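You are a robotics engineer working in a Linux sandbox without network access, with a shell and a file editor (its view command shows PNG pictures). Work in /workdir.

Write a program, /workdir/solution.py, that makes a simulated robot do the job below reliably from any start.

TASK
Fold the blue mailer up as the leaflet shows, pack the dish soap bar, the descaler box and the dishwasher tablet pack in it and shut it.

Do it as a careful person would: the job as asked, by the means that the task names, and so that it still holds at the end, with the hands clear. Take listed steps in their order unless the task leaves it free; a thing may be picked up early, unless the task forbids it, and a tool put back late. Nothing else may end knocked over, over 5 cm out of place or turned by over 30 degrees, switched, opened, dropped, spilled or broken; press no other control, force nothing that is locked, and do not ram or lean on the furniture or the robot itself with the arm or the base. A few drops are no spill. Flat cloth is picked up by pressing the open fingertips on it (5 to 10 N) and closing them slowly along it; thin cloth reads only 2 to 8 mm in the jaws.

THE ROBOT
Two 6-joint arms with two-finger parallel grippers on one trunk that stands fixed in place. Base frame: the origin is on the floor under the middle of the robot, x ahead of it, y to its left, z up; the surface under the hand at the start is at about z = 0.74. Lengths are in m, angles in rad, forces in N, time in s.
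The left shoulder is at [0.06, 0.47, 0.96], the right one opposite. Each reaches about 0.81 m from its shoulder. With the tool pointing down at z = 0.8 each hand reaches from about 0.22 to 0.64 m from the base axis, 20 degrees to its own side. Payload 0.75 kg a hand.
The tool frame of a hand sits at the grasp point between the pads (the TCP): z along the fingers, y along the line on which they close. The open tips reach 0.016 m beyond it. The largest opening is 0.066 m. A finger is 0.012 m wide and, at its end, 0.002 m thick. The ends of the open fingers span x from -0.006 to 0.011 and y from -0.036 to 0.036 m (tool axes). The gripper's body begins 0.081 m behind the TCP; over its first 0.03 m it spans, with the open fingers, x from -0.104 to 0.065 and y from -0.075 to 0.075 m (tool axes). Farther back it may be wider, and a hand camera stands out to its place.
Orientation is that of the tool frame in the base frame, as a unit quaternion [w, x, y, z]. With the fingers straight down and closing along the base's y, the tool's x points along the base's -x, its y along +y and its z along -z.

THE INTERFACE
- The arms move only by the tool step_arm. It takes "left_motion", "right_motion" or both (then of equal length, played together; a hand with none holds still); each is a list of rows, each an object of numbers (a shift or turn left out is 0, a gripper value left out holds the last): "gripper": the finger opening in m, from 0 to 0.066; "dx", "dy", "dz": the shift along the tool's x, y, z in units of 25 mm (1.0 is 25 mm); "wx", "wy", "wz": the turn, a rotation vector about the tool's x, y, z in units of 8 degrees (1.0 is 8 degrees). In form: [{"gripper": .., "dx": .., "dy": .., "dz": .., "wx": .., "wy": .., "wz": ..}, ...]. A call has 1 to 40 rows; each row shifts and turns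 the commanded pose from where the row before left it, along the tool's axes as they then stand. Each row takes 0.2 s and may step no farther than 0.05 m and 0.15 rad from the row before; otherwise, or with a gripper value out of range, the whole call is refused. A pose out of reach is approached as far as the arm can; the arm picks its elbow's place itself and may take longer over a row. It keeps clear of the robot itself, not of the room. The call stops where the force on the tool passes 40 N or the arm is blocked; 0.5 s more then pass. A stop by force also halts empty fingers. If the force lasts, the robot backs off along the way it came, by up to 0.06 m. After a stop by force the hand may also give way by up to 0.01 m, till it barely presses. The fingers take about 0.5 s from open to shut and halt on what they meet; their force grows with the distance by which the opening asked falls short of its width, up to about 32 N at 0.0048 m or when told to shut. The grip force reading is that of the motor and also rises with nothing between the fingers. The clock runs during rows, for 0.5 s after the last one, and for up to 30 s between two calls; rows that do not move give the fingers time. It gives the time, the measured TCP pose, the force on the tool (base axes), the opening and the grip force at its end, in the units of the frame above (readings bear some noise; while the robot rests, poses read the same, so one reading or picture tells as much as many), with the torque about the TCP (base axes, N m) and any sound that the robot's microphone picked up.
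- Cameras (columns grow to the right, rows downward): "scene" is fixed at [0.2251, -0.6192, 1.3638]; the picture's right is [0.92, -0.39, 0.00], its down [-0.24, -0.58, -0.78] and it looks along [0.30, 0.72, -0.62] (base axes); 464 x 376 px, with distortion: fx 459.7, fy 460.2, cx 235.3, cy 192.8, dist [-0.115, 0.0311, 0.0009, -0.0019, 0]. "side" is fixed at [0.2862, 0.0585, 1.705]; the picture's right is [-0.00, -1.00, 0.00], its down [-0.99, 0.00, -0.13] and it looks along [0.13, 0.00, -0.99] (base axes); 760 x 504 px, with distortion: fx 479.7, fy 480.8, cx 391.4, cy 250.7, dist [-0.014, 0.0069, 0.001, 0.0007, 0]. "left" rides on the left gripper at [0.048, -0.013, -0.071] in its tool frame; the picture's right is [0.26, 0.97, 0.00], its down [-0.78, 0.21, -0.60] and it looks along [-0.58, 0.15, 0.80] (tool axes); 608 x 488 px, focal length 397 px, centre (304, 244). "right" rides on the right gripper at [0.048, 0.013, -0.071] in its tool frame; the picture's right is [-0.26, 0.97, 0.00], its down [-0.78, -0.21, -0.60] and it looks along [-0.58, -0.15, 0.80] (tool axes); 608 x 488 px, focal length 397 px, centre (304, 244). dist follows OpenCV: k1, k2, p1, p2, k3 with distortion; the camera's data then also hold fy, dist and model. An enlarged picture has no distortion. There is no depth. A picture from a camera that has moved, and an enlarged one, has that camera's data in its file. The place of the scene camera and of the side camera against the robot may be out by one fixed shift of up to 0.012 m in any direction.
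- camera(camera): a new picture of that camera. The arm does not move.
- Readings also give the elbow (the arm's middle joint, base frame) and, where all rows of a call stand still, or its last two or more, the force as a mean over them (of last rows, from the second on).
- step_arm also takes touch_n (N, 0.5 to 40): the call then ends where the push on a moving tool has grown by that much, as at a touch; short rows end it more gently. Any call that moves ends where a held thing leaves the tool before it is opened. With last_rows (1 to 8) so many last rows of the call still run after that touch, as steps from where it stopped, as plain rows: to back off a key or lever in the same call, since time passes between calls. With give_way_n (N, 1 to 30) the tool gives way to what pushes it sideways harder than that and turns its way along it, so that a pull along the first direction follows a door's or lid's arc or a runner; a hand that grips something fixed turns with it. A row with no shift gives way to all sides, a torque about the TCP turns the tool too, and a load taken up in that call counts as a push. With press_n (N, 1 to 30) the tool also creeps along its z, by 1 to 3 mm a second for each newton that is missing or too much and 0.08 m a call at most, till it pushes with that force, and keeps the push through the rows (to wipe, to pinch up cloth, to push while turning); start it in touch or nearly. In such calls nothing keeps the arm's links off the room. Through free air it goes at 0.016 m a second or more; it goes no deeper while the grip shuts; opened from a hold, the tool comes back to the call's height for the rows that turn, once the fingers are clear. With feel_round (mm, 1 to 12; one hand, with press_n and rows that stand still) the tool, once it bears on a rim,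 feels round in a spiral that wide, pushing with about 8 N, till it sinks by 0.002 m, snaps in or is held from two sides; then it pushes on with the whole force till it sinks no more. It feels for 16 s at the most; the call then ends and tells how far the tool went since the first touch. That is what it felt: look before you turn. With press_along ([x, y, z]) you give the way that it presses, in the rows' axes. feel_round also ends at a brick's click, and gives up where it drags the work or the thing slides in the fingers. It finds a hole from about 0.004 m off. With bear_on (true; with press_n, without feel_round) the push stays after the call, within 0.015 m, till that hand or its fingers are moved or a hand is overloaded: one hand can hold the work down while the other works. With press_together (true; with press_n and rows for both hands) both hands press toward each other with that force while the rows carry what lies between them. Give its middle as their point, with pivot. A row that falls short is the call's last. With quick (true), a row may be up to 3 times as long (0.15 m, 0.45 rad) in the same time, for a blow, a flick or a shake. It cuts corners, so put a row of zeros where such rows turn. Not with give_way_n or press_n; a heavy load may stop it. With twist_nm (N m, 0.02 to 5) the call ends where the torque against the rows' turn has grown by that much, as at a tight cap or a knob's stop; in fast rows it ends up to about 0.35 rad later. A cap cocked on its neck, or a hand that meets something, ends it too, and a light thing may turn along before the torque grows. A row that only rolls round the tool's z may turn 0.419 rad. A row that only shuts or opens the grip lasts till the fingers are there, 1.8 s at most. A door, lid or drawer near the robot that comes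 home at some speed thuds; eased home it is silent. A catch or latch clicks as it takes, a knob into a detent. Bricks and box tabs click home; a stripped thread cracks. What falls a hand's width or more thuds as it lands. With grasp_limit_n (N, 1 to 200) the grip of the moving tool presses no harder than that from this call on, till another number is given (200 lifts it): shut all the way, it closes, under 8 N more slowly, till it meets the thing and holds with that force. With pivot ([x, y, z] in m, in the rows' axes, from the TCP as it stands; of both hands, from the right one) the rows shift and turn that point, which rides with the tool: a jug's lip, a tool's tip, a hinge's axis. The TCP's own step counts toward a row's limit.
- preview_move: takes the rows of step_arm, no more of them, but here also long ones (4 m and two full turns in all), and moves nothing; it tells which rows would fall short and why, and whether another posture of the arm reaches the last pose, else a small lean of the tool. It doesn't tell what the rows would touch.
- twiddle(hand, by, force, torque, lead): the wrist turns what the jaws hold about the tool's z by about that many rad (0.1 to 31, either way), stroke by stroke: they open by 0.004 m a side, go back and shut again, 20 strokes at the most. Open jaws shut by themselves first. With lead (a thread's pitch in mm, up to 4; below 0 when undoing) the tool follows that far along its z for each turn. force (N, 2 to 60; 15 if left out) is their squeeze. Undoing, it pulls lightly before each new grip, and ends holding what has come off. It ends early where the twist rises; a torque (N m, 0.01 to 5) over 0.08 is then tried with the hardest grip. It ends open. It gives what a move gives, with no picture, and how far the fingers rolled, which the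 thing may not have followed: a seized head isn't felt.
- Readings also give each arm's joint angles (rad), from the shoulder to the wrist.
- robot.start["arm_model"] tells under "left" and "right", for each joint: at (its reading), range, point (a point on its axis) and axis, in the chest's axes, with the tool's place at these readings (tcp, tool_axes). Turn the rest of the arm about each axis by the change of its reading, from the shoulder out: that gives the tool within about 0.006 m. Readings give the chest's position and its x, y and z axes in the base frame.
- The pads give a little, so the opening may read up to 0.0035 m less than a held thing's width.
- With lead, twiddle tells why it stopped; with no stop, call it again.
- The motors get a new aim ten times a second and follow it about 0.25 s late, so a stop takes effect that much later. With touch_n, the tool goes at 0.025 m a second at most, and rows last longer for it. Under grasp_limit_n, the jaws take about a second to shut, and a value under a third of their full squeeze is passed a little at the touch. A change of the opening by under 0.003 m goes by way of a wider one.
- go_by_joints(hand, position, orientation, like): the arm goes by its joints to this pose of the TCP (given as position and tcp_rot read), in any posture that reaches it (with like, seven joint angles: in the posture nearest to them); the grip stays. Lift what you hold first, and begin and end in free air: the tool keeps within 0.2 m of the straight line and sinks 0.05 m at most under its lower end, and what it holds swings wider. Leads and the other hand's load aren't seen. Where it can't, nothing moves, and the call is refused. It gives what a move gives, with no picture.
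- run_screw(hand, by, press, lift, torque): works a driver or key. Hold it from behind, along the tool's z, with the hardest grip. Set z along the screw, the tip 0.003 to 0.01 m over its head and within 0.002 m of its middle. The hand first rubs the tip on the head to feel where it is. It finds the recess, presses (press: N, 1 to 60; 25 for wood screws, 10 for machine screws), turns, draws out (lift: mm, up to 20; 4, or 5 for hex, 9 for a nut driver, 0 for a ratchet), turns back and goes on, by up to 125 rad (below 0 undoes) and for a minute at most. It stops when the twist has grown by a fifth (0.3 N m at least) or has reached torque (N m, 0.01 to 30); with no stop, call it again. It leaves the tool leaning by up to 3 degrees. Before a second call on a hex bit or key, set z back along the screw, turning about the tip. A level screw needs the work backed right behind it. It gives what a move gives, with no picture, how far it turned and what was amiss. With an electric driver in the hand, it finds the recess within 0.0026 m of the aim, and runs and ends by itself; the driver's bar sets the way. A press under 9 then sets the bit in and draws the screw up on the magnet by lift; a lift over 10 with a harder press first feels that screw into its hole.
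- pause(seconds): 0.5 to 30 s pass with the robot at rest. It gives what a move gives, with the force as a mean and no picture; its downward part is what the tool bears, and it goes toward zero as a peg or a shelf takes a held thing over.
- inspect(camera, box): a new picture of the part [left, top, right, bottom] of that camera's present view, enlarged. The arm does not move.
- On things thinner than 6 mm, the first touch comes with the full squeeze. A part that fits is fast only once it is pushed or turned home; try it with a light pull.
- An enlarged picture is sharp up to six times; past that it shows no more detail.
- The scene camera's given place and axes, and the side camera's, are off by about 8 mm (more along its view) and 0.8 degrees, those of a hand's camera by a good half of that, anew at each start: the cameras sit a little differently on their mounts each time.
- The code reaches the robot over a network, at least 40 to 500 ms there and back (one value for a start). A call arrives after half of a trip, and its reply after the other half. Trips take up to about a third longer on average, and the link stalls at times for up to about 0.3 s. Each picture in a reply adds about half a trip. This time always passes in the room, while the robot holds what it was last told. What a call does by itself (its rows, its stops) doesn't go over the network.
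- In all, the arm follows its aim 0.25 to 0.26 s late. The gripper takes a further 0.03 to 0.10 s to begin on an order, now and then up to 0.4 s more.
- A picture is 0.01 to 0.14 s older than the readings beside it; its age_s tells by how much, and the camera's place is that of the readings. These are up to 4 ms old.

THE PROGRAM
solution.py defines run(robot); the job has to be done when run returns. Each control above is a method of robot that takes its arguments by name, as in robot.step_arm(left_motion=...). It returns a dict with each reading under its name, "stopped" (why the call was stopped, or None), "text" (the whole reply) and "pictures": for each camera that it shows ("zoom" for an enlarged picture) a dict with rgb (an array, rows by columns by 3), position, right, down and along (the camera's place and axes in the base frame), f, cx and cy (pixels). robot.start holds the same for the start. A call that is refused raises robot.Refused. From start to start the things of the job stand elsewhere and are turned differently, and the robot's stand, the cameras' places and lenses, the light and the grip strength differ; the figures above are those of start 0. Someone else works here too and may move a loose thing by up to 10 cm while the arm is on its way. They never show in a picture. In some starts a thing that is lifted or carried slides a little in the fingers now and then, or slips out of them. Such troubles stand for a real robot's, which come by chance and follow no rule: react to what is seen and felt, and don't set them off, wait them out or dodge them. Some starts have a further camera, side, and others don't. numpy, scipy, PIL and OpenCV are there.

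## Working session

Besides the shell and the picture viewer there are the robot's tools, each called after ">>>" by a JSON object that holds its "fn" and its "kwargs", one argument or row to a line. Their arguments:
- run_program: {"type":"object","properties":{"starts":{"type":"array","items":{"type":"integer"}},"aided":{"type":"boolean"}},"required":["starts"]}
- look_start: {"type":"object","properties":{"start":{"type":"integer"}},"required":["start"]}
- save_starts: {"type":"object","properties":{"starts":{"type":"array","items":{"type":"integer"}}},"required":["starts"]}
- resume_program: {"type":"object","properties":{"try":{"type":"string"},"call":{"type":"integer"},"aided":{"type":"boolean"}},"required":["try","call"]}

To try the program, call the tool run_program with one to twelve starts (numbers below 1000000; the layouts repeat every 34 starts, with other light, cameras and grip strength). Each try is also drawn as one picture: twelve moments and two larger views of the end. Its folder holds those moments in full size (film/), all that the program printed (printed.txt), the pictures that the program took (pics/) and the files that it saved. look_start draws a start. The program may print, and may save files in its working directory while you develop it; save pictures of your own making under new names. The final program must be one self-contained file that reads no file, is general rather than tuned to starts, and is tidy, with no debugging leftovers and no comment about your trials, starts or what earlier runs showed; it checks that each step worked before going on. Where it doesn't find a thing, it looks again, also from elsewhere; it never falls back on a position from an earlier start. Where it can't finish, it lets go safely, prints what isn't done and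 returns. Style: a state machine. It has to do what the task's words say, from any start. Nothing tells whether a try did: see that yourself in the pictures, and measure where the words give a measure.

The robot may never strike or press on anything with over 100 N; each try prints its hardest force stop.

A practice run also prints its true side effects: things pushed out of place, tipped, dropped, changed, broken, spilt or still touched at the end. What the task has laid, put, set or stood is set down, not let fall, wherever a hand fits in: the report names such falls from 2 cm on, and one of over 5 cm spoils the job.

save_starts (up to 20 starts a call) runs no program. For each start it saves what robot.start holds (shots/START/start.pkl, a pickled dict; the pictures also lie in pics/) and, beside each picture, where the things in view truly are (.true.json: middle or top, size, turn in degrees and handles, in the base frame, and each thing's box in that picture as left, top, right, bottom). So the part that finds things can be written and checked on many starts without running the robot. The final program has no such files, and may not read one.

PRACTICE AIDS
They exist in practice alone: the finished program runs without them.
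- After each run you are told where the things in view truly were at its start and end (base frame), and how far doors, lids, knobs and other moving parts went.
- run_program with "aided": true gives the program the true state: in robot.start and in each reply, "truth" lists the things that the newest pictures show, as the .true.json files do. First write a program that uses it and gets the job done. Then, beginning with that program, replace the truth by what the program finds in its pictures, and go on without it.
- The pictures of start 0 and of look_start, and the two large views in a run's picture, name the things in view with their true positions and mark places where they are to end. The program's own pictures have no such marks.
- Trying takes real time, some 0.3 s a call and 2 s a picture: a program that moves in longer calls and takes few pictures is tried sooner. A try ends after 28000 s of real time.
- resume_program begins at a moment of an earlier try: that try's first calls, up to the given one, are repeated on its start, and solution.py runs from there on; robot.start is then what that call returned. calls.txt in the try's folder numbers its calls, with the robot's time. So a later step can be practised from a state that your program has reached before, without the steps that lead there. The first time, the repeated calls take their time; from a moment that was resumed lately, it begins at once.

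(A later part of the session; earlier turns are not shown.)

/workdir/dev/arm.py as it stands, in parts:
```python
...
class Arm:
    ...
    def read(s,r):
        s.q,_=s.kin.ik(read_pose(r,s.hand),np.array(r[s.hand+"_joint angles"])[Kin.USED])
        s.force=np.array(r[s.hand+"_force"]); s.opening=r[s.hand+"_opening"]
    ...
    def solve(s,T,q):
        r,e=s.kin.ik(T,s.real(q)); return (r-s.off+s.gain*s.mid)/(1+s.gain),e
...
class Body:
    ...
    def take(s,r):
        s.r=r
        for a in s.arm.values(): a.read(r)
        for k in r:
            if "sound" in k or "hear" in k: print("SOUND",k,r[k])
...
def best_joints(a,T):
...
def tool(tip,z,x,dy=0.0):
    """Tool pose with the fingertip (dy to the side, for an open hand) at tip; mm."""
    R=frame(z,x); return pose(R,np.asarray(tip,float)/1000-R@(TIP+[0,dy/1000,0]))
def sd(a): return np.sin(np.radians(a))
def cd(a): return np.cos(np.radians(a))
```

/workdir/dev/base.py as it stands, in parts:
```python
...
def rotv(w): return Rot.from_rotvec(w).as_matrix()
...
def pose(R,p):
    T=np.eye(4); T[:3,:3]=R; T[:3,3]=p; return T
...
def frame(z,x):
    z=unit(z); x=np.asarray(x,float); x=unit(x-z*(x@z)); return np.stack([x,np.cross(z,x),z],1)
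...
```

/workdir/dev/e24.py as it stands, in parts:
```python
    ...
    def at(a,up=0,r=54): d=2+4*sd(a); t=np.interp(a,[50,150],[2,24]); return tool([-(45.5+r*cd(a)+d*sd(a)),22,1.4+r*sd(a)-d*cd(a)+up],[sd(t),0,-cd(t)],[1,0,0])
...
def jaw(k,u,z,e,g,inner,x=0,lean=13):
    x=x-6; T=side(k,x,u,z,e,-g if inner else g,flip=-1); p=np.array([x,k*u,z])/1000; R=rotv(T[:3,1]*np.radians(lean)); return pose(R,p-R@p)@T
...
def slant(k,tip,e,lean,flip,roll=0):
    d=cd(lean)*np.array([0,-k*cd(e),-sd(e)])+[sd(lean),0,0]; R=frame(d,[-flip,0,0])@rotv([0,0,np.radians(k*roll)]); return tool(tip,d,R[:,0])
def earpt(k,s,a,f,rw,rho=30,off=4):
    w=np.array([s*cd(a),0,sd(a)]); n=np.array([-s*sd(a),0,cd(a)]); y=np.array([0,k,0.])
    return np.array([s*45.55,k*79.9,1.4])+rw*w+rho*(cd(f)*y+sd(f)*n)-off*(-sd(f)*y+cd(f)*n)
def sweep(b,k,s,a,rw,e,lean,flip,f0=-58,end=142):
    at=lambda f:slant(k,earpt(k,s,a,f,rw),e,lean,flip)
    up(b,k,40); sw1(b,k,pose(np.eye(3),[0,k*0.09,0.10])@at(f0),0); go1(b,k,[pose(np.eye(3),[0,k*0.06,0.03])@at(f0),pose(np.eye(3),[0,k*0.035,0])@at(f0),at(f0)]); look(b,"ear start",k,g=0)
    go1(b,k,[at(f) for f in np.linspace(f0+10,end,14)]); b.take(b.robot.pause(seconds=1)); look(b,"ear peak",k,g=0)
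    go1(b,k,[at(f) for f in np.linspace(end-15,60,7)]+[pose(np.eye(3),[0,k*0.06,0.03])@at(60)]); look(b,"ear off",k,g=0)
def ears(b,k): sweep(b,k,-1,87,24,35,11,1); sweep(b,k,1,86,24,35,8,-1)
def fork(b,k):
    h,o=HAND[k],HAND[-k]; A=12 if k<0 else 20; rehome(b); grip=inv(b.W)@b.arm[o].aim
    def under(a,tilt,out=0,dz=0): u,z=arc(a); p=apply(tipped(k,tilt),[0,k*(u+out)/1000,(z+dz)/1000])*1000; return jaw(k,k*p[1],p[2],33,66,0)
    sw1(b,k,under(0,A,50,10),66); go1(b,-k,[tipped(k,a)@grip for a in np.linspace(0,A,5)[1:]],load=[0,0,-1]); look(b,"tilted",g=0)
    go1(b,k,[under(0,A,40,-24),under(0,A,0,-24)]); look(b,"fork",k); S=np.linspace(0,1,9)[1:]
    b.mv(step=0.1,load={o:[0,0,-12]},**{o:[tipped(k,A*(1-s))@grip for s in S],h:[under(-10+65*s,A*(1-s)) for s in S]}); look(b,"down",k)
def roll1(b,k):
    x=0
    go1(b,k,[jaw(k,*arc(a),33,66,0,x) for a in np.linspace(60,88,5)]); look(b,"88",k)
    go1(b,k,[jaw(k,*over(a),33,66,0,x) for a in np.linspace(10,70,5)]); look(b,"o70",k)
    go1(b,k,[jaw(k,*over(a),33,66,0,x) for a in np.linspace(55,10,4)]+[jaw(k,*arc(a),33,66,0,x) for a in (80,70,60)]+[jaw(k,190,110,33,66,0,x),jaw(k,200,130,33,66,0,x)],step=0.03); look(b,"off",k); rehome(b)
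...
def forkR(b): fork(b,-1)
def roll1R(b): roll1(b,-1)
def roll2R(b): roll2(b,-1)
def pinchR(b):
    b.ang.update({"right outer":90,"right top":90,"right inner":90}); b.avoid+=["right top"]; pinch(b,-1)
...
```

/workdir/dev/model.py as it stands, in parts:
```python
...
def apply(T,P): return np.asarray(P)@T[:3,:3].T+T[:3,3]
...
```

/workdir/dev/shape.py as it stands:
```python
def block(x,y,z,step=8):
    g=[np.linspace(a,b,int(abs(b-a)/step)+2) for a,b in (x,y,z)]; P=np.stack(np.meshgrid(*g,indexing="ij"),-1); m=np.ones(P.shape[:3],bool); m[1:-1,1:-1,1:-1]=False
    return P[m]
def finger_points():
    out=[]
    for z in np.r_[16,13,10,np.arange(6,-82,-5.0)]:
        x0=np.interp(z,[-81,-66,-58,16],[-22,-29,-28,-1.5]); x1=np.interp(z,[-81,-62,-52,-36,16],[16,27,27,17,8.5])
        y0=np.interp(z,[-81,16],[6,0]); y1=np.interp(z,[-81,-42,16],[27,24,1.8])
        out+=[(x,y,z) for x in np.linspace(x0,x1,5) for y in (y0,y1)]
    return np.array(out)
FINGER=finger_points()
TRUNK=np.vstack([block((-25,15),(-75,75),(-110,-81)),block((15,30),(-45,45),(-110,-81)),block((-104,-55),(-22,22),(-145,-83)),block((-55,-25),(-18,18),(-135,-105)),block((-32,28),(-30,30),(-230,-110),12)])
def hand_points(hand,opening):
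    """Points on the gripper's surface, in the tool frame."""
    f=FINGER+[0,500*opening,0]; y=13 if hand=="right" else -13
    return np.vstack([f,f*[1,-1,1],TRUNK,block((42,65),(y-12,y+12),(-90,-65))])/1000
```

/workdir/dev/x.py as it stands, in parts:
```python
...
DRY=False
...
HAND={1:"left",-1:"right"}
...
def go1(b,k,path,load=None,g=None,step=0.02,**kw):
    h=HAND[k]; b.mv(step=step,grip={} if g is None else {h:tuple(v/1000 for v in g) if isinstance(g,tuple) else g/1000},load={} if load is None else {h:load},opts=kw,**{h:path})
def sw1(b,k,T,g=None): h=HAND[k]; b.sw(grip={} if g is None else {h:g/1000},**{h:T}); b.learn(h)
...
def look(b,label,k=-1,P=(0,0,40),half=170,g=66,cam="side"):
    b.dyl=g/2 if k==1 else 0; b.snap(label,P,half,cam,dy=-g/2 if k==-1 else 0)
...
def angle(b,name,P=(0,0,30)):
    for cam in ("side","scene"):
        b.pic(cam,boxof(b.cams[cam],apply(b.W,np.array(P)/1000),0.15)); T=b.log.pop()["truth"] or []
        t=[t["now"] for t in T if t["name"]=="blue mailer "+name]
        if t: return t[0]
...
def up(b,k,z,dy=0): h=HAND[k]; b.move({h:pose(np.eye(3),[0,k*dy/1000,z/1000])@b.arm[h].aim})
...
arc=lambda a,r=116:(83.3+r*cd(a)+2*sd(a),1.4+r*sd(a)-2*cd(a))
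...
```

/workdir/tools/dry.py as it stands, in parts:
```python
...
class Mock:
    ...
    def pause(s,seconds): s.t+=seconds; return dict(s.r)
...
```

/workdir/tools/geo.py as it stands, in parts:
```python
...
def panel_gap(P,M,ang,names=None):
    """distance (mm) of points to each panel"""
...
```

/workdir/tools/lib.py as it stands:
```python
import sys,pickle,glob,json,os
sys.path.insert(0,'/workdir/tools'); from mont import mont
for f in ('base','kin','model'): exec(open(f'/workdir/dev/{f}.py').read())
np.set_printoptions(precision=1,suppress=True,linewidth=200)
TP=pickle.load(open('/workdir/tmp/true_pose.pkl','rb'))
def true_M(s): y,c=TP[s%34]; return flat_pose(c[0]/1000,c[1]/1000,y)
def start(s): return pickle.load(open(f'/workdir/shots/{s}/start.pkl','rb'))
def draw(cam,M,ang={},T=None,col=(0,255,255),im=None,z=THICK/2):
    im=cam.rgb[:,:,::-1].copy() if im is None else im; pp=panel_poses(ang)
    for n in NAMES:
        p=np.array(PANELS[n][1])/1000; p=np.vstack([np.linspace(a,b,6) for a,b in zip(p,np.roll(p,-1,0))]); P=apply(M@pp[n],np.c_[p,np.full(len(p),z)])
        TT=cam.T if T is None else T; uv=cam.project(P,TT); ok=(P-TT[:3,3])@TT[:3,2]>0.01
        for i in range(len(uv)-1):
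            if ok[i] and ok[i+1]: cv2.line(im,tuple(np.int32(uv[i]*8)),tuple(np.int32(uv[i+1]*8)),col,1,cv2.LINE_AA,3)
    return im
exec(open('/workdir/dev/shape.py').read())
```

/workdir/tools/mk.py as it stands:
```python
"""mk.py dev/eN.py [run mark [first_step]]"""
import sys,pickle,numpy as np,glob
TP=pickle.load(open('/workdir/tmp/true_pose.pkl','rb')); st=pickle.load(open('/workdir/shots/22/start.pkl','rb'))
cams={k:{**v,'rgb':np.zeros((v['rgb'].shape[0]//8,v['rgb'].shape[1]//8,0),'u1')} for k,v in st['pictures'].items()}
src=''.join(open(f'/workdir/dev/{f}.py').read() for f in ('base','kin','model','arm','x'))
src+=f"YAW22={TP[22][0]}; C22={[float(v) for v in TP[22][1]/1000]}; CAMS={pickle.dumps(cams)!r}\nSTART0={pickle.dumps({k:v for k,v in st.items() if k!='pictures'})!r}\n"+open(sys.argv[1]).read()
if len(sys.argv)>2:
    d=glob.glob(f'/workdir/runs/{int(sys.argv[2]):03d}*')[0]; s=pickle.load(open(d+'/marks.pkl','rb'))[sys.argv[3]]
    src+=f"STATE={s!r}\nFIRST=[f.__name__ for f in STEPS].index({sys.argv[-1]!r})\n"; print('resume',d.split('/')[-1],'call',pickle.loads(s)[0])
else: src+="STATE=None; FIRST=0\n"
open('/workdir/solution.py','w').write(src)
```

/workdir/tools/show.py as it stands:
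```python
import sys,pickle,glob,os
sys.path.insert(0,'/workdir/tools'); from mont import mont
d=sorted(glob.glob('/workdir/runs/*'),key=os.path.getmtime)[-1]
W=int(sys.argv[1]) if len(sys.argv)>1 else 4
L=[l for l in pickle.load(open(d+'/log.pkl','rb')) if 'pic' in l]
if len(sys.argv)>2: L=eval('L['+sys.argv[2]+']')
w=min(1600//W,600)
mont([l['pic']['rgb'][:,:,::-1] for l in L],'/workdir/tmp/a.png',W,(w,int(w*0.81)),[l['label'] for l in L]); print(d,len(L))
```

View /workdir/tmp/a.png

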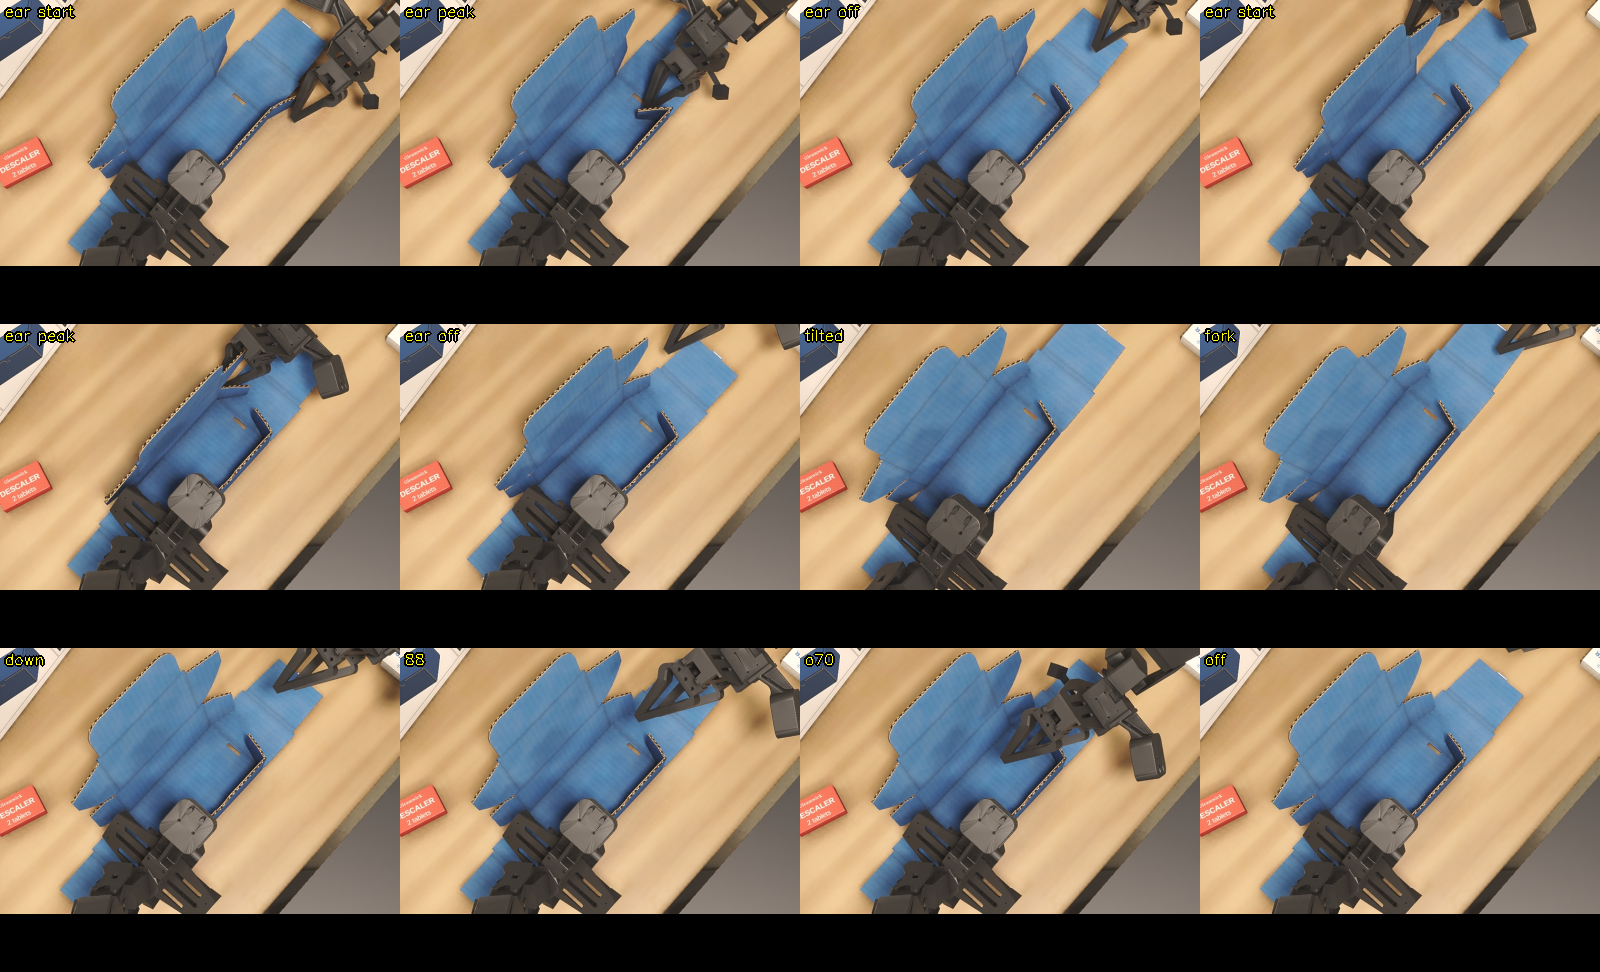

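```bash
cd /workdir; python3 - <<'E'
s=open('dev/e24.py').read()
s=s.replace("at=lambda f:slant(k,earpt(k,s,a,f,rw),e,lean,flip)","at=lambda f:slant(k,earpt(k,s,a,f,rw),e,np.interp(f,[-30,70],lean),flip)")
s=s.replace("go1(b,k,[pose(np.eye(3),[0,k*0.06,0.03])@at(f0),pose(np.eye(3),[0,k*0.035,0])@at(f0),at(f0)])","go1(b,k,[pose(np.eye(3),[s*0.02,k*0.06,0.03])@at(f0),pose(np.eye(3),[s*0.015,k*0.03,0])@at(f0),at(f0)])")
s=s.replace("sweep(b,k,-1,87,24,35,11,1); sweep(b,k,1,86,24,35,8,-1)","sweep(b,k,-1,87,24,35,(16,11),1); sweep(b,k,1,84,24,33,(-24,9),1)")
s=s.replace("def under(a,tilt,out=0,dz=0): u,z=arc(a);","def under(a,tilt,out=0,dz=0): u,z=arc(a,np.interp(a,[15,55],[98,114]));")
s=s.replace("sw1(b,k,under(0,A,50,10),66);","up(b,k,50,30); sw1(b,k,under(0,A,75,25),66);").replace("[under(0,A,40,-24),under(0,A,0,-24)]","[under(0,A,58,-32),under(0,A,0,-32)]").replace("under(-10+65*s,A*(1-s))","under(-16+71*s,A*(1-s))")
s=s.replace("def roll1R(b): roll1(b,-1)",'''def roll1R(b):
    roll1(b,-1); at=lambda x,u:jaw(-1,u,160,33,66,0,x+6,5)
    go1(b,-1,[at(0,140),at(105,135),at(105,52)],step=0.03); go1(b,-1,at(24,52),step=0.01); look(b,"nudge"); go1(b,-1,[at(75,52),at(75,140),jaw(-1,200,130,33,66,0)],step=0.03); look(b,"nudged")''')
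open('dev/e25.py','w').write(s)
E
python3 tools/mk.py dev/e25.py 49 earsR begin && time python3 tools/dry.py
```

```text
resume 049_start22 call 133
ERR right out of reach [ 0.5 -0.   0.9] [ 36.  32.  86.  70.  41. 175.]
dry ok 22 calls 54 s  call 3 ['begin:562', 'carry_box:520'] gap 9000 plate 37 low 34 {'l:left wing': 8}
  call 7 ['earsR:550', 'ears:533'] gap 9000 plate 9 low 14 {}
  call 13 ['earsR:550', 'ears:533'] gap 9000 plate 62 low 2 {'r:right wing': 0}
  call 14 ['earsR:550', 'ears:533'] gap 9000 plate 62 low 16 {'r:right wing': 4}

real	0m5.989s
user	0m3.278s
sys	0m1.078s
```

```bash
cd /workdir; cat > tools/ev.py <<'E'
exec(open('/workdir/tools/des.py').read())
s=open('/workdir/dev/x.py').read(); exec(s[s.index('HAND={1'):])
WS=[pose(rotv([0,0,np.radians(a)]),[x,y,0.74]) for x,y,a in ((0.38,-0.03,0),(0.37,-0.06,5),(0.39,0.02,-5))]
def ev(k,path,g,angs,names,label='',quiet=False,Ws=None):
    h=HAND[k]; a=ARM[h]; L=hand_points(h,g/1000); gaps={}; low=9; lo=np.full(6,9.); hi=-lo; plate=9; bad=0
    for i,T in enumerate(path):
        P=apply(T,L); low=min(low,P[L[:,2]<-0.03,2].min()); ang=angs(i) if callable(angs) else angs
        for n,v in panel_gap(P,MID,ang,names).items(): gaps[n]=min(gaps.get(n,99),round(v))
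    for W in Ws or WS:
        try: q=best_joints(a,W@path[0])
        except RuntimeError: bad+=1; continue
        for T in path:
            q,e=a.solve(W@T,q); bad+=e>1e-3; lo=np.minimum(lo,q); hi=np.maximum(hi,q); A=apply(W@T,L); plate=min(plate,np.maximum(A[:,0]-0.175,A[:,2]-0.83).min())
    m=min((lo-a.kin.range[:,0]).min(),(a.kin.range[:,1]-hi).min())
    if not quiet: print(label,h[0],'bad',bad,'margin %.0f'%np.degrees(m),'q3-6',[(int(np.degrees(x)),int(np.degrees(y))) for x,y in zip(lo[2:],hi[2:])],'low %.0f plate %.0f'%(low*1e3,plate*1e3),{n:v for n,v in gaps.items() if v<25})
    return bad,np.degrees(m),np.degrees(lo[4]),low*1e3,plate*1e3,gaps
def aimed(k,tip,e,az,flip,roll=0,dy=0):
    d=np.array([sd(az)*cd(e),-k*cd(az)*cd(e),-sd(e)]); R=frame(d,-flip*np.array([cd(az),k*sd(az),0]))@rotv([0,0,np.radians(k*roll)]); return tool(tip,d,R[:,0],dy)
E
cat > tmp/t.py <<'E'
exec(open('/workdir/tools/ev.py').read())
def earpt(k,s,a,f,rw,rho=30,off=4):
    w=np.array([s*cd(a),0,sd(a)]); n=np.array([-s*sd(a),0,cd(a)]); y=np.array([0,k,0.])
    return np.array([s*45.55,k*79.9,1.4])+rw*w+rho*(cd(f)*y+sd(f)*n)-off*(-sd(f)*y+cd(f)*n)
F=[-55,-30,0,30,60,90,120,142]
for flip in (1,-1):
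  for az in ((-28,10),(-28,20)):
   for roll in (0,25,-25):
    for k in (-1,1):
      h=HAND[k]; path=[aimed(k,earpt(k,1,85,f,24),33,np.interp(f,[-30,70],az),flip,roll) for f in F]
      if k==-1: ev(k,path[:1],0,{'back':85,h+' back ear':-26},[h+' back ear'],'  start')
      ev(k,path,0,{'back':88,'lid':2,'front':86,h+' front ear':72},[h+' wing','lid',h+' front ear'],f'back flip{flip} az{az} roll{roll}')
for az in ((28,12),(20,10)):
   for roll in (0,25):
    for k in (-1,1):
      h=HAND[k]; path=[aimed(k,earpt(k,-1,87,f,24),35,np.interp(f,[-30,70],az),1,roll) for f in F]
      if k==-1: ev(k,path[:1],0,{'front':87,h+' front ear':-26},[h+' front ear'],'  start')
      ev(k,path,0,{'back':89,'lid':2,'front':86,h+' back ear':-20},[h+' wing','lid',h+' back ear'],f'front az{az} roll{roll}')
for e in (20,33):
  for az in (0,15):
    for roll in (0,25,-25):
      ev(-1,[aimed(-1,[x,-u,160],e,az,-1,roll,33) for x,u in ((0,140),(105,135),(105,52),(24,52))],66,{'right outer':48,'right top':25,'right inner':10},['right inner'],f'nudge {e} {az} {roll}')
E
python3 tmp/t.py
```

```text
  start r bad 0 margin 11 q3-6 [(69, 71), (55, 64), (68, 79), (-38, -32)] low 13 plate 246 {'right back ear': 6}
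back flip1 az(-28, 10) roll0 r bad 0 margin 11 q3-6 [(69, 117), (55, 123), (35, 79), (-63, -32)] low 13 plate 143 {'right wing': 0, 'lid': 13, 'right front ear': 14}
back flip1 az(-28, 10) roll0 l bad 0 margin 5 q3-6 [(55, 110), (56, 130), (31, 81), (-63, -29)] low 13 plate 123 {'left wing': 0, 'lid': 13, 'left front ear': 14}
  start r bad 0 margin 12 q3-6 [(69, 71), (55, 64), (68, 79), (-63, -57)] low 15 plate 247 {'right back ear': 3}
back flip1 az(-28, 10) roll25 r bad 0 margin 12 q3-6 [(69, 117), (55, 123), (35, 79), (-87, -57)] low 15 plate 138 {'right wing': 7, 'lid': 15, 'right front ear': 11}
back flip1 az(-28, 10) roll25 l bad 0 margin 5 q3-6 [(55, 110), (56, 130), (31, 81), (-88, -54)] low 15 plate 118 {'left wing': 7, 'lid': 15, 'left front ear': 11}
  start r bad 0 margin 11 q3-6 [(69, 71), (55, 64), (68, 79), (-14, -8)] low 9 plate 251 {'right back ear': 6}
back flip1 az(-28, 10) roll-25 r bad 0 margin 11 q3-6 [(69, 117), (55, 124), (35, 79), (-38, -8)] low 9 plate 136 {'right wing': 0, 'lid': 19, 'right front ear': 9}
back flip1 az(-28, 10) roll-25 l bad 0 margin 5 q3-6 [(55, 110), (56, 130), (31, 81), (-39, -4)] low 9 plate 116 {'left wing': 0, 'lid': 19, 'left front ear': 9}
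  start r bad 0 margin 11 q3-6 [(69, 71), (55, 64), (68, 79), (-38, -32)] low 13 plate 246 {'right back ear': 6}
back flip1 az(-28, 20) roll0 r bad 0 margin 11 q3-6 [(69, 123), (55, 145), (31, 79), (-73, -32)] low 13 plate 109 {'right wing': 8, 'lid': 17, 'right front ear': 8}
back flip1 az(-28, 20) roll0 l bad 0 margin 5 q3-6 [(55, 115), (56, 153), (28, 81), (-75, -29)] low 13 plate 89 {'left wing': 8, 'lid': 17, 'left front ear': 8}
  start r bad 0 margin 12 q3-6 [(69, 71), (55, 64), (68, 79), (-63, -57)] low 15 plate 247 {'right back ear': 3}
back flip1 az(-28, 20) roll25 r bad 0 margin 12 q3-6 [(69, 123), (55, 145), (31, 79), (-98, -57)] low 15 plate 110 {'right wing': 3, 'lid': 18, 'right front ear': 8}
back flip1 az(-28, 20) roll25 l bad 0 margin 5 q3-6 [(55, 114), (56, 153), (27, 81), (-100, -54)] low 15 plate 90 {'left wing': 3, 'lid': 18, 'left front ear': 8}
  start r bad 0 margin 11 q3-6 [(69, 71), (55, 64), (68, 79), (-14, -8)] low 9 plate 251 {'right back ear': 6}
back flip1 az(-28, 20) roll-25 r bad 0 margin 11 q3-6 [(69, 123), (55, 145), (32, 79), (-48, -8)] low 9 plate 103 {'right wing': 0, 'lid': 22, 'right front ear': 2}
back flip1 az(-28, 20) roll-25 l bad 0 margin 5 q3-6 [(55, 115), (56, 153), (28, 81), (-51, -4)] low 9 plate 83 {'left wing': 0, 'lid': 22, 'left front ear': 2}
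  start r bad 0 margin 13 q3-6 [(72, 74), (56, 64), (67, 78), (139, 145)] low 13 plate 210 {'right back ear': 1}
back flip-1 az(-28, 10) roll0 r bad 0 margin 13 q3-6 [(72, 119), (55, 125), (35, 78), (115, 145)] low 13 plate 83 {'right wing': 4, 'lid': 17, 'right front ear': 7}
back flip-1 az(-28, 10) roll0 l bad 0 margin 6 q3-6 [(58, 111), (56, 132), (31, 80), (114, 148)] low 13 plate 63 {'left wing': 4, 'lid': 17, 'left front ear': 7}
  start r bad 0 margin 12 q3-6 [(71, 73), (56, 64), (67, 79), (114, 120)] low 9 plate 221 {'right back ear': 1}
back flip-1 az(-28, 10) roll25 r bad 0 margin 12 q3-6 [(71, 119), (55, 125), (35, 79), (90, 120)] low 9 plate 84 {'right wing': 11, 'lid': 21, 'right front ear': 4}
back flip-1 az(-28, 10) roll25 l bad 0 margin 6 q3-6 [(58, 111), (56, 132), (31, 80), (89, 123)] low 9 plate 64 {'left wing': 11, 'lid': 21, 'left front ear': 4}
  start r bad 0 margin 4 q3-6 [(72, 74), (56, 64), (67, 78), (164, 170)] low 15 plate 210 {'right back ear': 3}
back flip-1 az(-28, 10) roll-25 r bad 0 margin 4 q3-6 [(72, 119), (55, 125), (35, 78), (140, 170)] low 15 plate 91 {'right wing': 0, 'lid': 19, 'right front ear': 2}
back flip-1 az(-28, 10) roll-25 l bad 1 margin 2 q3-6 [(58, 110), (56, 132), (31, 80), (140, 172)] low 15 plate 71 {'left wing': 0, 'lid': 19, 'left front ear': 2}
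  start r bad 0 margin 13 q3-6 [(72, 74), (56, 64), (67, 78), (139, 145)] low 13 plate 210 {'right back ear': 1}
back flip-1 az(-28, 20) roll0 r bad 0 margin 13 q3-6 [(72, 124), (55, 147), (31, 78), (105, 145)] low 13 plate 66 {'right wing': 14, 'lid': 21, 'right front ear': 1}
back flip-1 az(-28, 20) roll0 l bad 0 margin 6 q3-6 [(58, 116), (56, 155), (28, 80), (102, 148)] low 13 plate 46 {'left wing': 14, 'lid': 21, 'left front ear': 1}
  start r bad 0 margin 12 q3-6 [(71, 73), (56, 64), (67, 79), (114, 120)] low 9 plate 221 {'right back ear': 1}
back flip-1 az(-28, 20) roll25 r bad 0 margin 12 q3-6 [(71, 124), (55, 147), (32, 79), (80, 120)] low 9 plate 66 {'right wing': 12, 'lid': 24, 'right front ear': 0}
back flip-1 az(-28, 20) roll25 l bad 0 margin 6 q3-6 [(58, 116), (56, 155), (28, 80), (77, 123)] low 9 plate 46 {'left wing': 12, 'lid': 24, 'left front ear': 0}
  start r bad 0 margin 4 q3-6 [(72, 74), (56, 64), (67, 78), (164, 170)] low 15 plate 210 {'right back ear': 3}
back flip-1 az(-28, 20) roll-25 r bad 0 margin 4 q3-6 [(72, 124), (55, 147), (31, 78), (130, 170)] low 15 plate 77 {'right wing': 1, 'lid': 22, 'right front ear': 0}
back flip-1 az(-28, 20) roll-25 l bad 1 margin 2 q3-6 [(58, 116), (56, 155), (27, 80), (128, 172)] low 15 plate 57 {'left wing': 1, 'lid': 22, 'left front ear': 0}
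  start r bad 1 margin 10 q3-6 [(140, 144), (150, 164), (46, 50), (-87, -87)] low 18 plate 25 {'right front ear': 2}
front az(28, 12) roll0 r bad 1 margin 10 q3-6 [(122, 144), (110, 164), (40, 50), (-87, -67)] low 18 plate 25 {'right wing': 18}
front az(28, 12) roll0 l bad 0 margin -43 q3-6 [(111, 135), (-218, 172), (29, 44), (-94, -60)] low 18 plate 8 {'left wing': 18}
  start r bad 1 margin 10 q3-6 [(139, 144), (150, 164), (46, 50), (-112, -111)] low 20 plate 31 {'right front ear': 3}
front az(28, 12) roll25 r bad 1 margin 10 q3-6 [(122, 144), (110, 164), (39, 50), (-112, -91)] low 20 plate 31 {'right wing': 2}
front az(28, 12) roll25 l bad 0 margin -43 q3-6 [(111, 135), (-218, 172), (28, 44), (-119, -84)] low 20 plate 10 {'left wing': 2}
  start r bad 0 margin 10 q3-6 [(130, 141), (135, 165), (39, 49), (-85, -83)] low 18 plate 32 {'right front ear': 0}
front az(20, 10) roll0 r bad 0 margin 10 q3-6 [(115, 141), (106, 165), (33, 49), (-85, -65)] low 18 plate 32 {'right wing': 15}
front az(20, 10) roll0 l bad 1 margin 19 q3-6 [(112, 133), (105, 155), (34, 44), (-81, -58)] low 18 plate 40 {'left wing': 15}
  start r bad 0 margin 10 q3-6 [(130, 141), (135, 165), (39, 49), (-110, -108)] low 20 plate 36 {'right front ear': 0}
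front az(20, 10) roll25 r bad 0 margin 10 q3-6 [(114, 141), (106, 165), (33, 49), (-110, -90)] low 20 plate 36 {'right wing': 1}
front az(20, 10) roll25 l bad 1 margin 19 q3-6 [(112, 133), (105, 155), (34, 44), (-106, -83)] low 20 plate 39 {'left wing': 1}
nudge 20 0 0 r bad 0 margin 22 q3-6 [(87, 123), (77, 102), (45, 72), (132, 152)] low 154 plate 114 {}
nudge 20 0 25 r bad 0 margin 36 q3-6 [(91, 126), (78, 105), (45, 72), (105, 124)] low 146 plate 86 {}
nudge 20 0 -25 r bad 0 margin -5 q3-6 [(84, 120), (76, 100), (46, 73), (159, 179)] low 153 plate 141 {}
nudge 20 15 0 r bad 0 margin 31 q3-6 [(97, 133), (90, 128), (33, 59), (121, 144)] low 154 plate 114 {}
nudge 20 15 25 r bad 0 margin 41 q3-6 [(100, 135), (92, 132), (33, 58), (93, 116)] low 146 plate 71 {}
nudge 20 15 -25 r bad 0 margin 4 q3-6 [(95, 130), (89, 125), (34, 59), (148, 170)] low 153 plate 118 {}
nudge 33 0 0 r bad 0 margin -1 q3-6 [(80, 119), (64, 82), (37, 65), (148, 175)] low 170 plate 133 {}
nudge 33 0 25 r bad 0 margin 27 q3-6 [(84, 122), (65, 84), (36, 65), (121, 147)] low 163 plate 94 {}
nudge 33 0 -25 r bad 3 margin 514 q3-6 [(515, -515), (515, -515), (515, -515), (515, -515)] low 167 plate 9000 {}
nudge 33 15 0 r bad 0 margin -4 q3-6 [(89, 127), (73, 99), (21, 51), (148, 178)] low 170 plate 132 {}
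nudge 33 15 25 r bad 0 margin 24 q3-6 [(92, 129), (74, 104), (19, 50), (121, 150)] low 163 plate 94 {}
nudge 33 15 -25 r bad 3 margin 514 q3-6 [(515, -515), (515, -515), (515, -515), (515, -515)] low 167 plate 9000 {}
```

```bash
cd /workdir; cat >> dev/x.py <<'E'
def aimed(k,tip,e,az,flip,roll=0,dy=0):
    d=np.array([sd(az)*cd(e),-k*cd(az)*cd(e),-sd(e)]); R=frame(d,-flip*np.array([cd(az),k*sd(az),0]))@rotv([0,0,np.radians(k*roll)]); return tool(tip,d,R[:,0],dy)
def off(x=0,y=0,z=0): return pose(np.eye(3),np.array([x,y,z])/1000)
E
python3 - <<'E'
s=open('dev/e25.py').read()
i=s.index("def sweep("); j=s.index("def fork(")
s=s[:i]+'''def sweep(b,k,s,a,e,az,roll,f0=-45,end=142):
    at=lambda f:aimed(k,earpt(k,s,a,f,24),e,np.interp(f,[-30,70],az),1,roll)
    if s<0: up(b,k,40); sw1(b,k,off(-10,k*90,100)@at(f0),0)
    go1(b,k,[off(s*26,k*55,30)@at(f0),off(s*26,k*20)@at(f0),off(s*24)@at(f0),at(f0)]); look(b,"ear start",k,g=0)
    go1(b,k,[at(f) for f in np.linspace(f0+10,end,14)]); b.take(b.robot.pause(seconds=1)); look(b,"ear peak",k,g=0)
    go1(b,k,[at(f) for f in np.linspace(end-15,60,7)]+[off(0,k*60,30)@at(60)]); look(b,"ear off",k,g=0)
def ears(b,k): sweep(b,k,-1,87,35,(8,10),0); sweep(b,k,1,84,33,(-12,10),20)
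'''+s[j:]
s=s.replace("at=lambda x,u:jaw(-1,u,160,33,66,0,x+6,5)","at=lambda x,u:aimed(-1,[x,-u,160],25,0,-1,15,33)")
open('dev/e25.py','w').write(s)
E
python3 tools/mk.py dev/e25.py 49 earsR begin && time python3 tools/dry.py
```

```text
resume 049_start22 call 133

dry ok 69 calls 174 s  call 3 ['begin:566', 'carry_box:523'] gap 9000 plate 37 low 34 {'l:left wing': 8}
  call 11 ['earsR:554', 'ears:537'] gap 9000 plate 62 low 14 {'r:right wing': 6}
  call 22 ['roll1R:558', 'go1:348'] gap 9000 plate 62 low 30 {'r:lid': 7, 'r:tuck': 0}
  call 23 ['roll1R:558', 'go1:348'] gap 9000 plate 62 low 30 {'r:lid': 7, 'r:tuck': 0}
  call 47 ['earsL:562', 'ears:537'] gap 9000 plate 62 low 14 {'l:left wing': 6}
  call 51 ['forkL:563', 'fork:541'] gap 9000 plate 61 low 44 {'r:right top': 1}
  call 53 ['forkL:563', 'fork:543'] gap 9000 plate 48 low 43 {'r:right top': 1}

real	0m8.973s
user	0m8.618s
sys	0m0.120s
```

>>> {"fn": "resume_program", "kwargs": {
  "try": "049_start22",
  "call": 133,
  "aided": true
}}

```text
start 22: the program ran to its end; ended at 252 s after 63 calls; force stops 0; side effects: parcel front is still touched; parcel right front ear is still touched; picture: runs/051_start22/film.png
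truly, at the start (base frame, m): blue mailer middle [0.305, 0.025, 0.741], turned -91.0 degrees; dish soap bar middle [0.287, 0.337, 0.749], turned -31.0 degrees; blue mailer inside top [0.309, 0.025, 0.743], turned -91.0 degrees; descaler box middle [0.521, 0.192, 0.748], turned -110.0 degrees; dishwasher tablet pack middle [0.476, -0.189, 0.748], turned -54.0 degrees; vent tube middle [0.442, 0.425, 0.8], turned -90.0 degrees; vent tube middle [0.372, 0.425, 0.8], turned -90.0 degrees; vent tube middle [0.512, 0.425, 0.8], turned -90.0 degrees; blue mailer right wall top middle [0.303, -0.125, 0.741], turned to -0.0 degrees (shut 90.0, open 0.0); blue mailer right outer wall middle [0.304, -0.09, 0.741], turned to -0.0 degrees (shut 90.0, open 0.0); blue mailer right back ear middle [0.379, -0.075, 0.741], turned to 0.0 degrees (shut 90.0, open 0.0); blue mailer right inner wall middle [0.303, -0.159, 0.741], turned to -0.0 degrees (shut 90.0, open 0.0); blue mailer right front ear middle [0.229, -0.074, 0.741], turned to -0.0 degrees (shut 90.0, open 0.0); blue mailer right lid wing middle [0.456, -0.071, 0.741], turned to 0.0 degrees (shut 90.0, open 0.0); blue mailer back wall middle [0.382, 0.024, 0.741], turned to -0.0 degrees (shut 90.0, open 0.0); blue mailer front wall middle [0.228, 0.026, 0.741], turned to 0.0 degrees (shut 90.0, open 0.0)
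truly, at the end (base frame, m): blue mailer middle [0.367, 0.016, 0.742], turned -91.0 degrees; dish soap bar middle [0.287, 0.337, 0.749], turned -31.0 degrees; blue mailer inside top [0.371, 0.016, 0.743], turned -91.0 degrees; descaler box middle [0.521, 0.195, 0.748], turned -110.0 degrees; dishwasher tablet pack middle [0.258, -0.302, 0.748], turned 0.0 degrees; blue mailer right front ear middle [0.337, -0.069, 0.773], turned to 75.0 degrees (shut 90.0, open 0.0); blue mailer right outer wall middle [0.366, -0.099, 0.742], turned to 0.0 degrees (shut 90.0, open 0.0); blue mailer left front ear middle [0.315, 0.115, 0.771], turned to -16.3 degrees (shut 90.0, open 0.0); blue mailer front wall middle [0.319, 0.016, 0.773], turned to 85.4 degrees (shut 90.0, open 0.0); blue mailer right back ear middle [0.414, -0.084, 0.771], turned to 7.7 degrees (shut 90.0, open 0.0); blue mailer right wall top middle [0.365, -0.134, 0.743], turned to 20.7 degrees (shut 90.0, open 0.0); blue mailer left outer wall middle [0.369, 0.131, 0.742], turned to 0.7 degrees (shut 90.0, open 0.0); blue mailer right inner wall middle [0.365, -0.166, 0.754], turned to -1.1 degrees (shut 90.0, open 0.0); blue mailer back wall middle [0.418, 0.015, 0.773], turned to 80.7 degrees (shut 90.0, open 0.0); blue mailer right lid wing middle [0.429, -0.08, 0.846], turned to -1.3 degrees (shut 90.0, open 0.0); blue mailer left back ear middle [0.425, 0.114, 0.77], turned to -17.4 degrees (shut 90.0, open 0.0)
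truly, parts that move: blue mailer right wall top turns from 90 (shut) to 0 (open) degrees: -0 at the start, -0 to 20.7 on the way, 20.7 at the end; blue mailer right outer wall turns from 90 (shut) to 0 (open) degrees: -0 at the start, -2.1 to 0.3 on the way, 0 at the end; blue mailer right back ear turns from 90 (shut) to 0 (open) degrees: 0 at the start, -19 to 29 on the way, 7.7 at the end; blue mailer right inner wall turns from 90 (shut) to 0 (open) degrees: -0 at the start, -1.2 to 0.9 on the way, -1.1 at the end; blue mailer right front ear turns from 90 (shut) to 0 (open) degrees: -0 at the start, -22.4 to 135.5 on the way, 75 at the end; blue mailer right lid wing turns from 90 (shut) to 0 (open) degrees: 0 at the start, -1.3 to 2.9 on the way, -1.3 at the end; blue mailer back wall turns from 90 (shut) to 0 (open) degrees: -0 at the start, -0 to 99 on the way, 80.7 at the end; blue mailer front wall turns from 90 (shut) to 0 (open) degrees: 0 at the start, 0 to 87.8 on the way, 85.4 at the end
y-3 t0 Rback ear=8 Rfront ear=74 back=88 front=86
home [0.361, 0.013, 0.742] -93.0
tilted L -45 57 65 / 2 -3 -2 R -5 -222 149 / 2 0 -1 | Lback ear=-19 Lfront ear=-17 Louter=4 Ltop=2 M[ 5  9 40] y0 t14 Rfront ear=74 back=87 front=82
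fork L -45 57 66 / 2 -2 -2 R -7 -144 104 / -2 -2 2 | Lback ear=-19 Lfront ear=-17 Louter=4 Ltop=2 M[ 5  9 40] y0 t14 Rback ear=8 Rfront ear=74 back=87 front=82
down L -45 47 32 / -3 5 16 R -5 -115 147 / 1 -0 -2 | Lback ear=-18 Lfront ear=-18 M[5 5 2] y0 t0 Rfront ear=74 Rtop=21 back=68 front=86
88 L -45 47 32 / -3 6 16 R -6 -55 170 / -2 -2 2 | Lback ear=-18 Lfront ear=-18 M[5 5 2] y0 t0 Rback ear=8 Rfront ear=74 back=68 front=86
o70 L -45 47 32 / -3 6 17 R -5 -1 138 / -2 -3 2 | Lback ear=-18 Lfront ear=-18 M[5 5 2] y0 t0 Rback ear=8 Rfront ear=74 back=68 front=86
off L -45 47 32 / -3 5 16 R -5 -163 183 / 2 0 -2 | Lback ear=-18 Lfront ear=-18 M[5 5 2] y0 t0 Rfront ear=74 back=68 front=86
home [0.366, 0.018, 0.742] -90.0
nudge L -46 44 32 / -3 5 16 R 24 -35 222 / 3 -4 2 | Lback ear=-17 Lfront ear=-12 M[4 2 1] y3 t0 Rfront ear=74 back=92 front=86
nudged L -45 44 32 / -2 4 16 R -5 -164 184 / 3 1 -2 | Lback ear=-17 Lfront ear=-12 M[4 2 2] y3 t0 Rfront ear=74 back=81 front=86
o120 L -45 43 32 / -1 2 14 R -8 -95 33 / -2 -3 2 | Lback ear=-17 Lfront ear=-15 M[4 1 2] y2 t0 Rback ear=8 Rfront ear=74 Rtop=21 back=81 front=86
g30 L -45 43 32 / -1 2 14 R -6 -89 14 / -1 -5 2 | Lback ear=-17 Lfront ear=-16 M[4 1 2] y2 t0 Rback ear=8 Rfront ear=76 Rtop=21 back=81 front=86
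shut L -45 43 32 / -2 2 15 R -6 -84 14 / 3 4 -0 | Lback ear=-17 Lfront ear=-16 M[4 1 2] y2 t0 Rback ear=8 Rfront ear=89 Rtop=21 back=81 front=86
0.0019
push L -44 43 32 / 1 0 12 R -5 -84 14 / 0 -2 16 | Lback ear=-17 Lfront ear=-16 M[4 1 2] y1 t0 Rback ear=8 Rfront ear=88 Rtop=21 back=81 front=86
push L -44 43 32 / 0 -1 13 R -5 -84 13 / 1 -2 21 | Lback ear=-17 Lfront ear=-16 M[4 1 2] y1 t0 Rback ear=8 Rfront ear=88 Rtop=21 back=81 front=87
shut L -46 42 32 / -1 1 15 R -6 -86 13 / -2 -3 0 | Lback ear=-17 Lfront ear=-16 M[ 2 -2  2] y0 t0 Rback ear=8 Rfront ear=90 Rtop=21 back=81 front=85
0.0022
push L -45 43 32 / 3 -3 11 R -6 -84 10 / -2 -3 11 | Lback ear=-17 Lfront ear=-16 M[ 1 -2  2] y-1 t0 Rback ear=8 Rfront ear=92 Rtop=21 back=81 front=87
push L -44 43 32 / 3 -2 10 R -6 -84 9 / -1 -4 18 | Lback ear=-17 Lfront ear=-16 M[ 1 -2  2] y-1 t0 Rback ear=8 Rfront ear=93 Rtop=21 back=81 front=88
ERR no click
marks {'begin': 133, 'earsR': 138, 'forkR': 154, 'roll1R': 163, 'roll2R': 175}
```

```bash
cd /workdir; head -8 runs/051_start22/printed.txt | cut -c1-190; python3 tools/show.py 3 3:9
```

```text
home [0.366, 0.017, 0.742] -90.0
ear start L -48 43 33 / -2 2 14 R -73 -100 22 / -2 -3 2 | Lback ear=-19 Lfront ear=-17 M[0 0 2] y0 t0 Rfront ear=-15 back=85 front=86
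ear peak L -48 43 33 / -2 2 15 R -21 -62 25 / 0 -4 2 | Lback ear=-19 Lfront ear=-17 M[ 0 -1  2] y0 t0 Rback ear=-19 Rfront ear=136 back=85 front=86
ear off L -47 43 33 / -2 2 16 R -21 -157 56 / 2 1 -3 | Lback ear=-19 Lfront ear=-17 M[ 0 -1  2] y0 t0 Rback ear=-19 Rfront ear=74 back=85 front=86
ear start L -47 43 33 / -0 2 15 R 73 -97 22 / 3 2 -3 | Lback ear=-19 Lfront ear=-17 M[ 0 -1  2] y0 t0 Rback ear=-17 Rfront ear=74 back=85 front=86
ear peak L -47 44 33 / -2 5 18 R 50 -80 25 / 1 -13 3 | Lback ear=-19 Lfront ear=-17 Louter=2 Lwing=-2 M[1 0 4] y1 t2 Rback ear=29 Rfront ear=74 Router=-2 Rwing=3 back=99 front=88
ear off L -50 42 32 / -0 1 14 R 25 -156 58 / 2 2 -2 | Lback ear=-19 Lfront ear=-17 M[-5 -4  2] y-3 t0 Rback ear=8 Rfront ear=74 back=88 front=86
home [0.361, 0.013, 0.742] -93.0
/workdir/runs/051_start22 6
```

View /workdir/tmp/a.png

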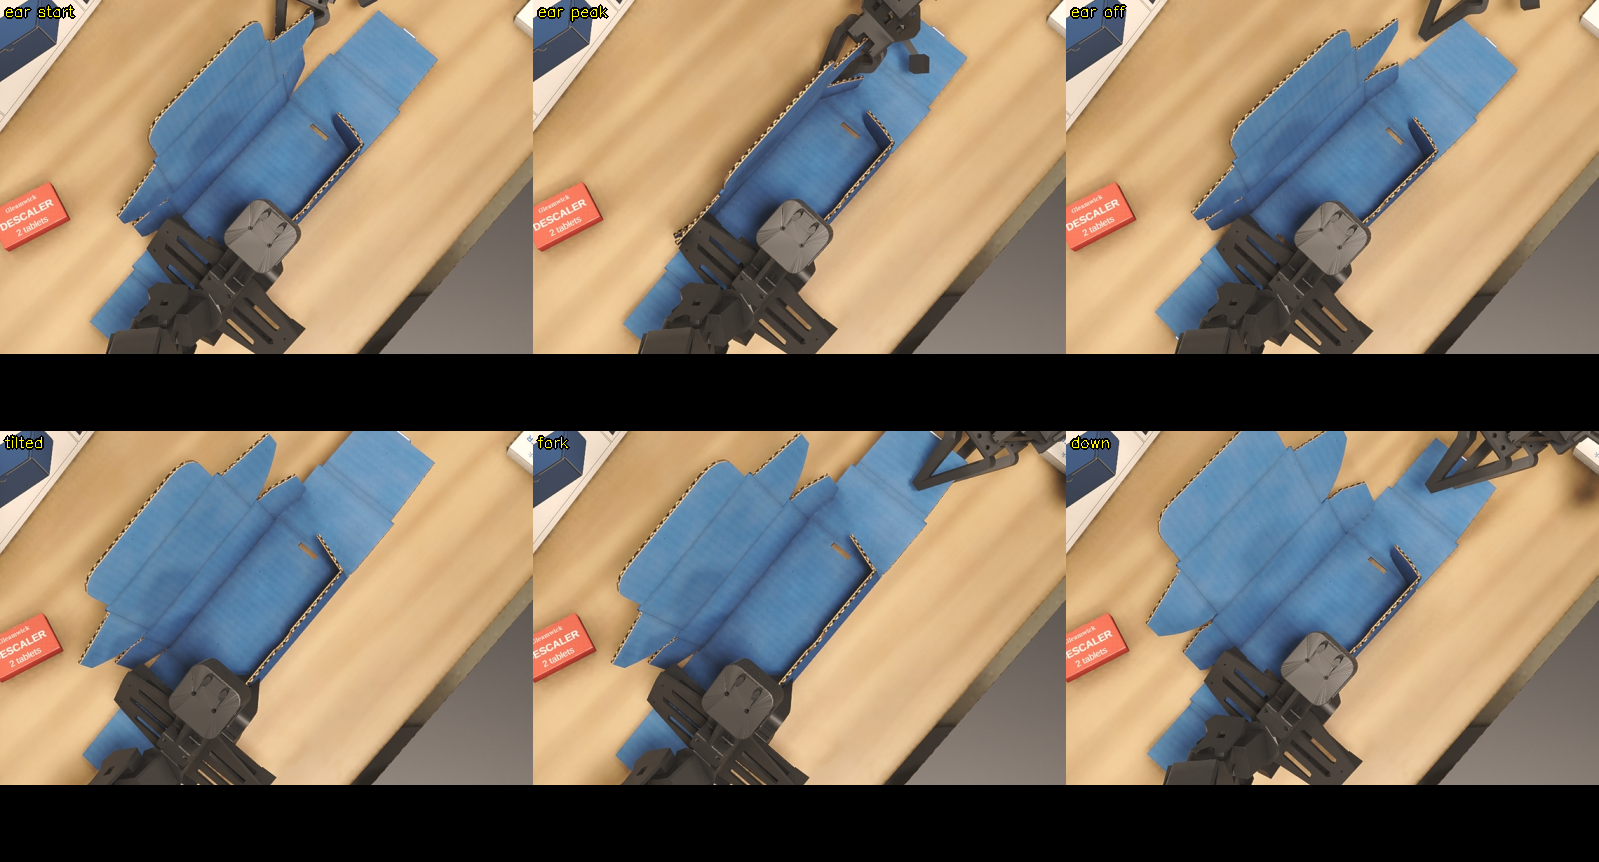

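```bash
cd /workdir; python3 - <<'E'
s=open('dev/e25.py').read()
s=s.replace("at=lambda f:aimed(k,earpt(k,s,a,f,24),e,np.interp(f,[-30,70],az),1,roll)","at=lambda f:aimed(k,earpt(k,s,a,f,np.interp(f,[0,90],[11,28]) if s>0 else 24,32),np.interp(f,[0,90],[38,e]),np.interp(f,[-30,70],az),1,roll)")
s=s.replace("sweep(b,k,1,84,33,(-12,10),20)","sweep(b,k,1,85,31,(-12,10),20)")
s=s.replace('''look(b,"ear off",k,g=0)''','''look(b,"ear off",k,g=0)
    if not DRY and (angle(b,HAND[k]+(" back ear" if s>0 else " front ear")) or 70)<50: raise RuntimeError("ear")''')
open('dev/e25.py','w').write(s)
E
python3 tools/mk.py dev/e25.py 49 earsR begin && time python3 tools/dry.py
```

```text
resume 049_start22 call 133

dry ok 69 calls 174 s  call 3 ['begin:567', 'carry_box:523'] gap 9000 plate 37 low 34 {'l:left wing': 8}
  call 11 ['earsR:555', 'ears:538'] gap 9000 plate 62 low 8 {'r:right wing': 7}
  call 22 ['roll1R:559', 'go1:348'] gap 9000 plate 62 low 30 {'r:lid': 7, 'r:tuck': 0}
  call 23 ['roll1R:559', 'go1:348'] gap 9000 plate 62 low 30 {'r:lid': 7, 'r:tuck': 0}
  call 47 ['earsL:563', 'ears:538'] gap 9000 plate 62 low 8 {'l:left wing': 7}
  call 51 ['forkL:564', 'fork:542'] gap 9000 plate 61 low 44 {'r:right top': 1}
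  call 53 ['forkL:564', 'fork:544'] gap 9000 plate 48 low 43 {'r:right top': 1}

real	0m8.828s
user	0m7.927s
sys	0m0.591s
```

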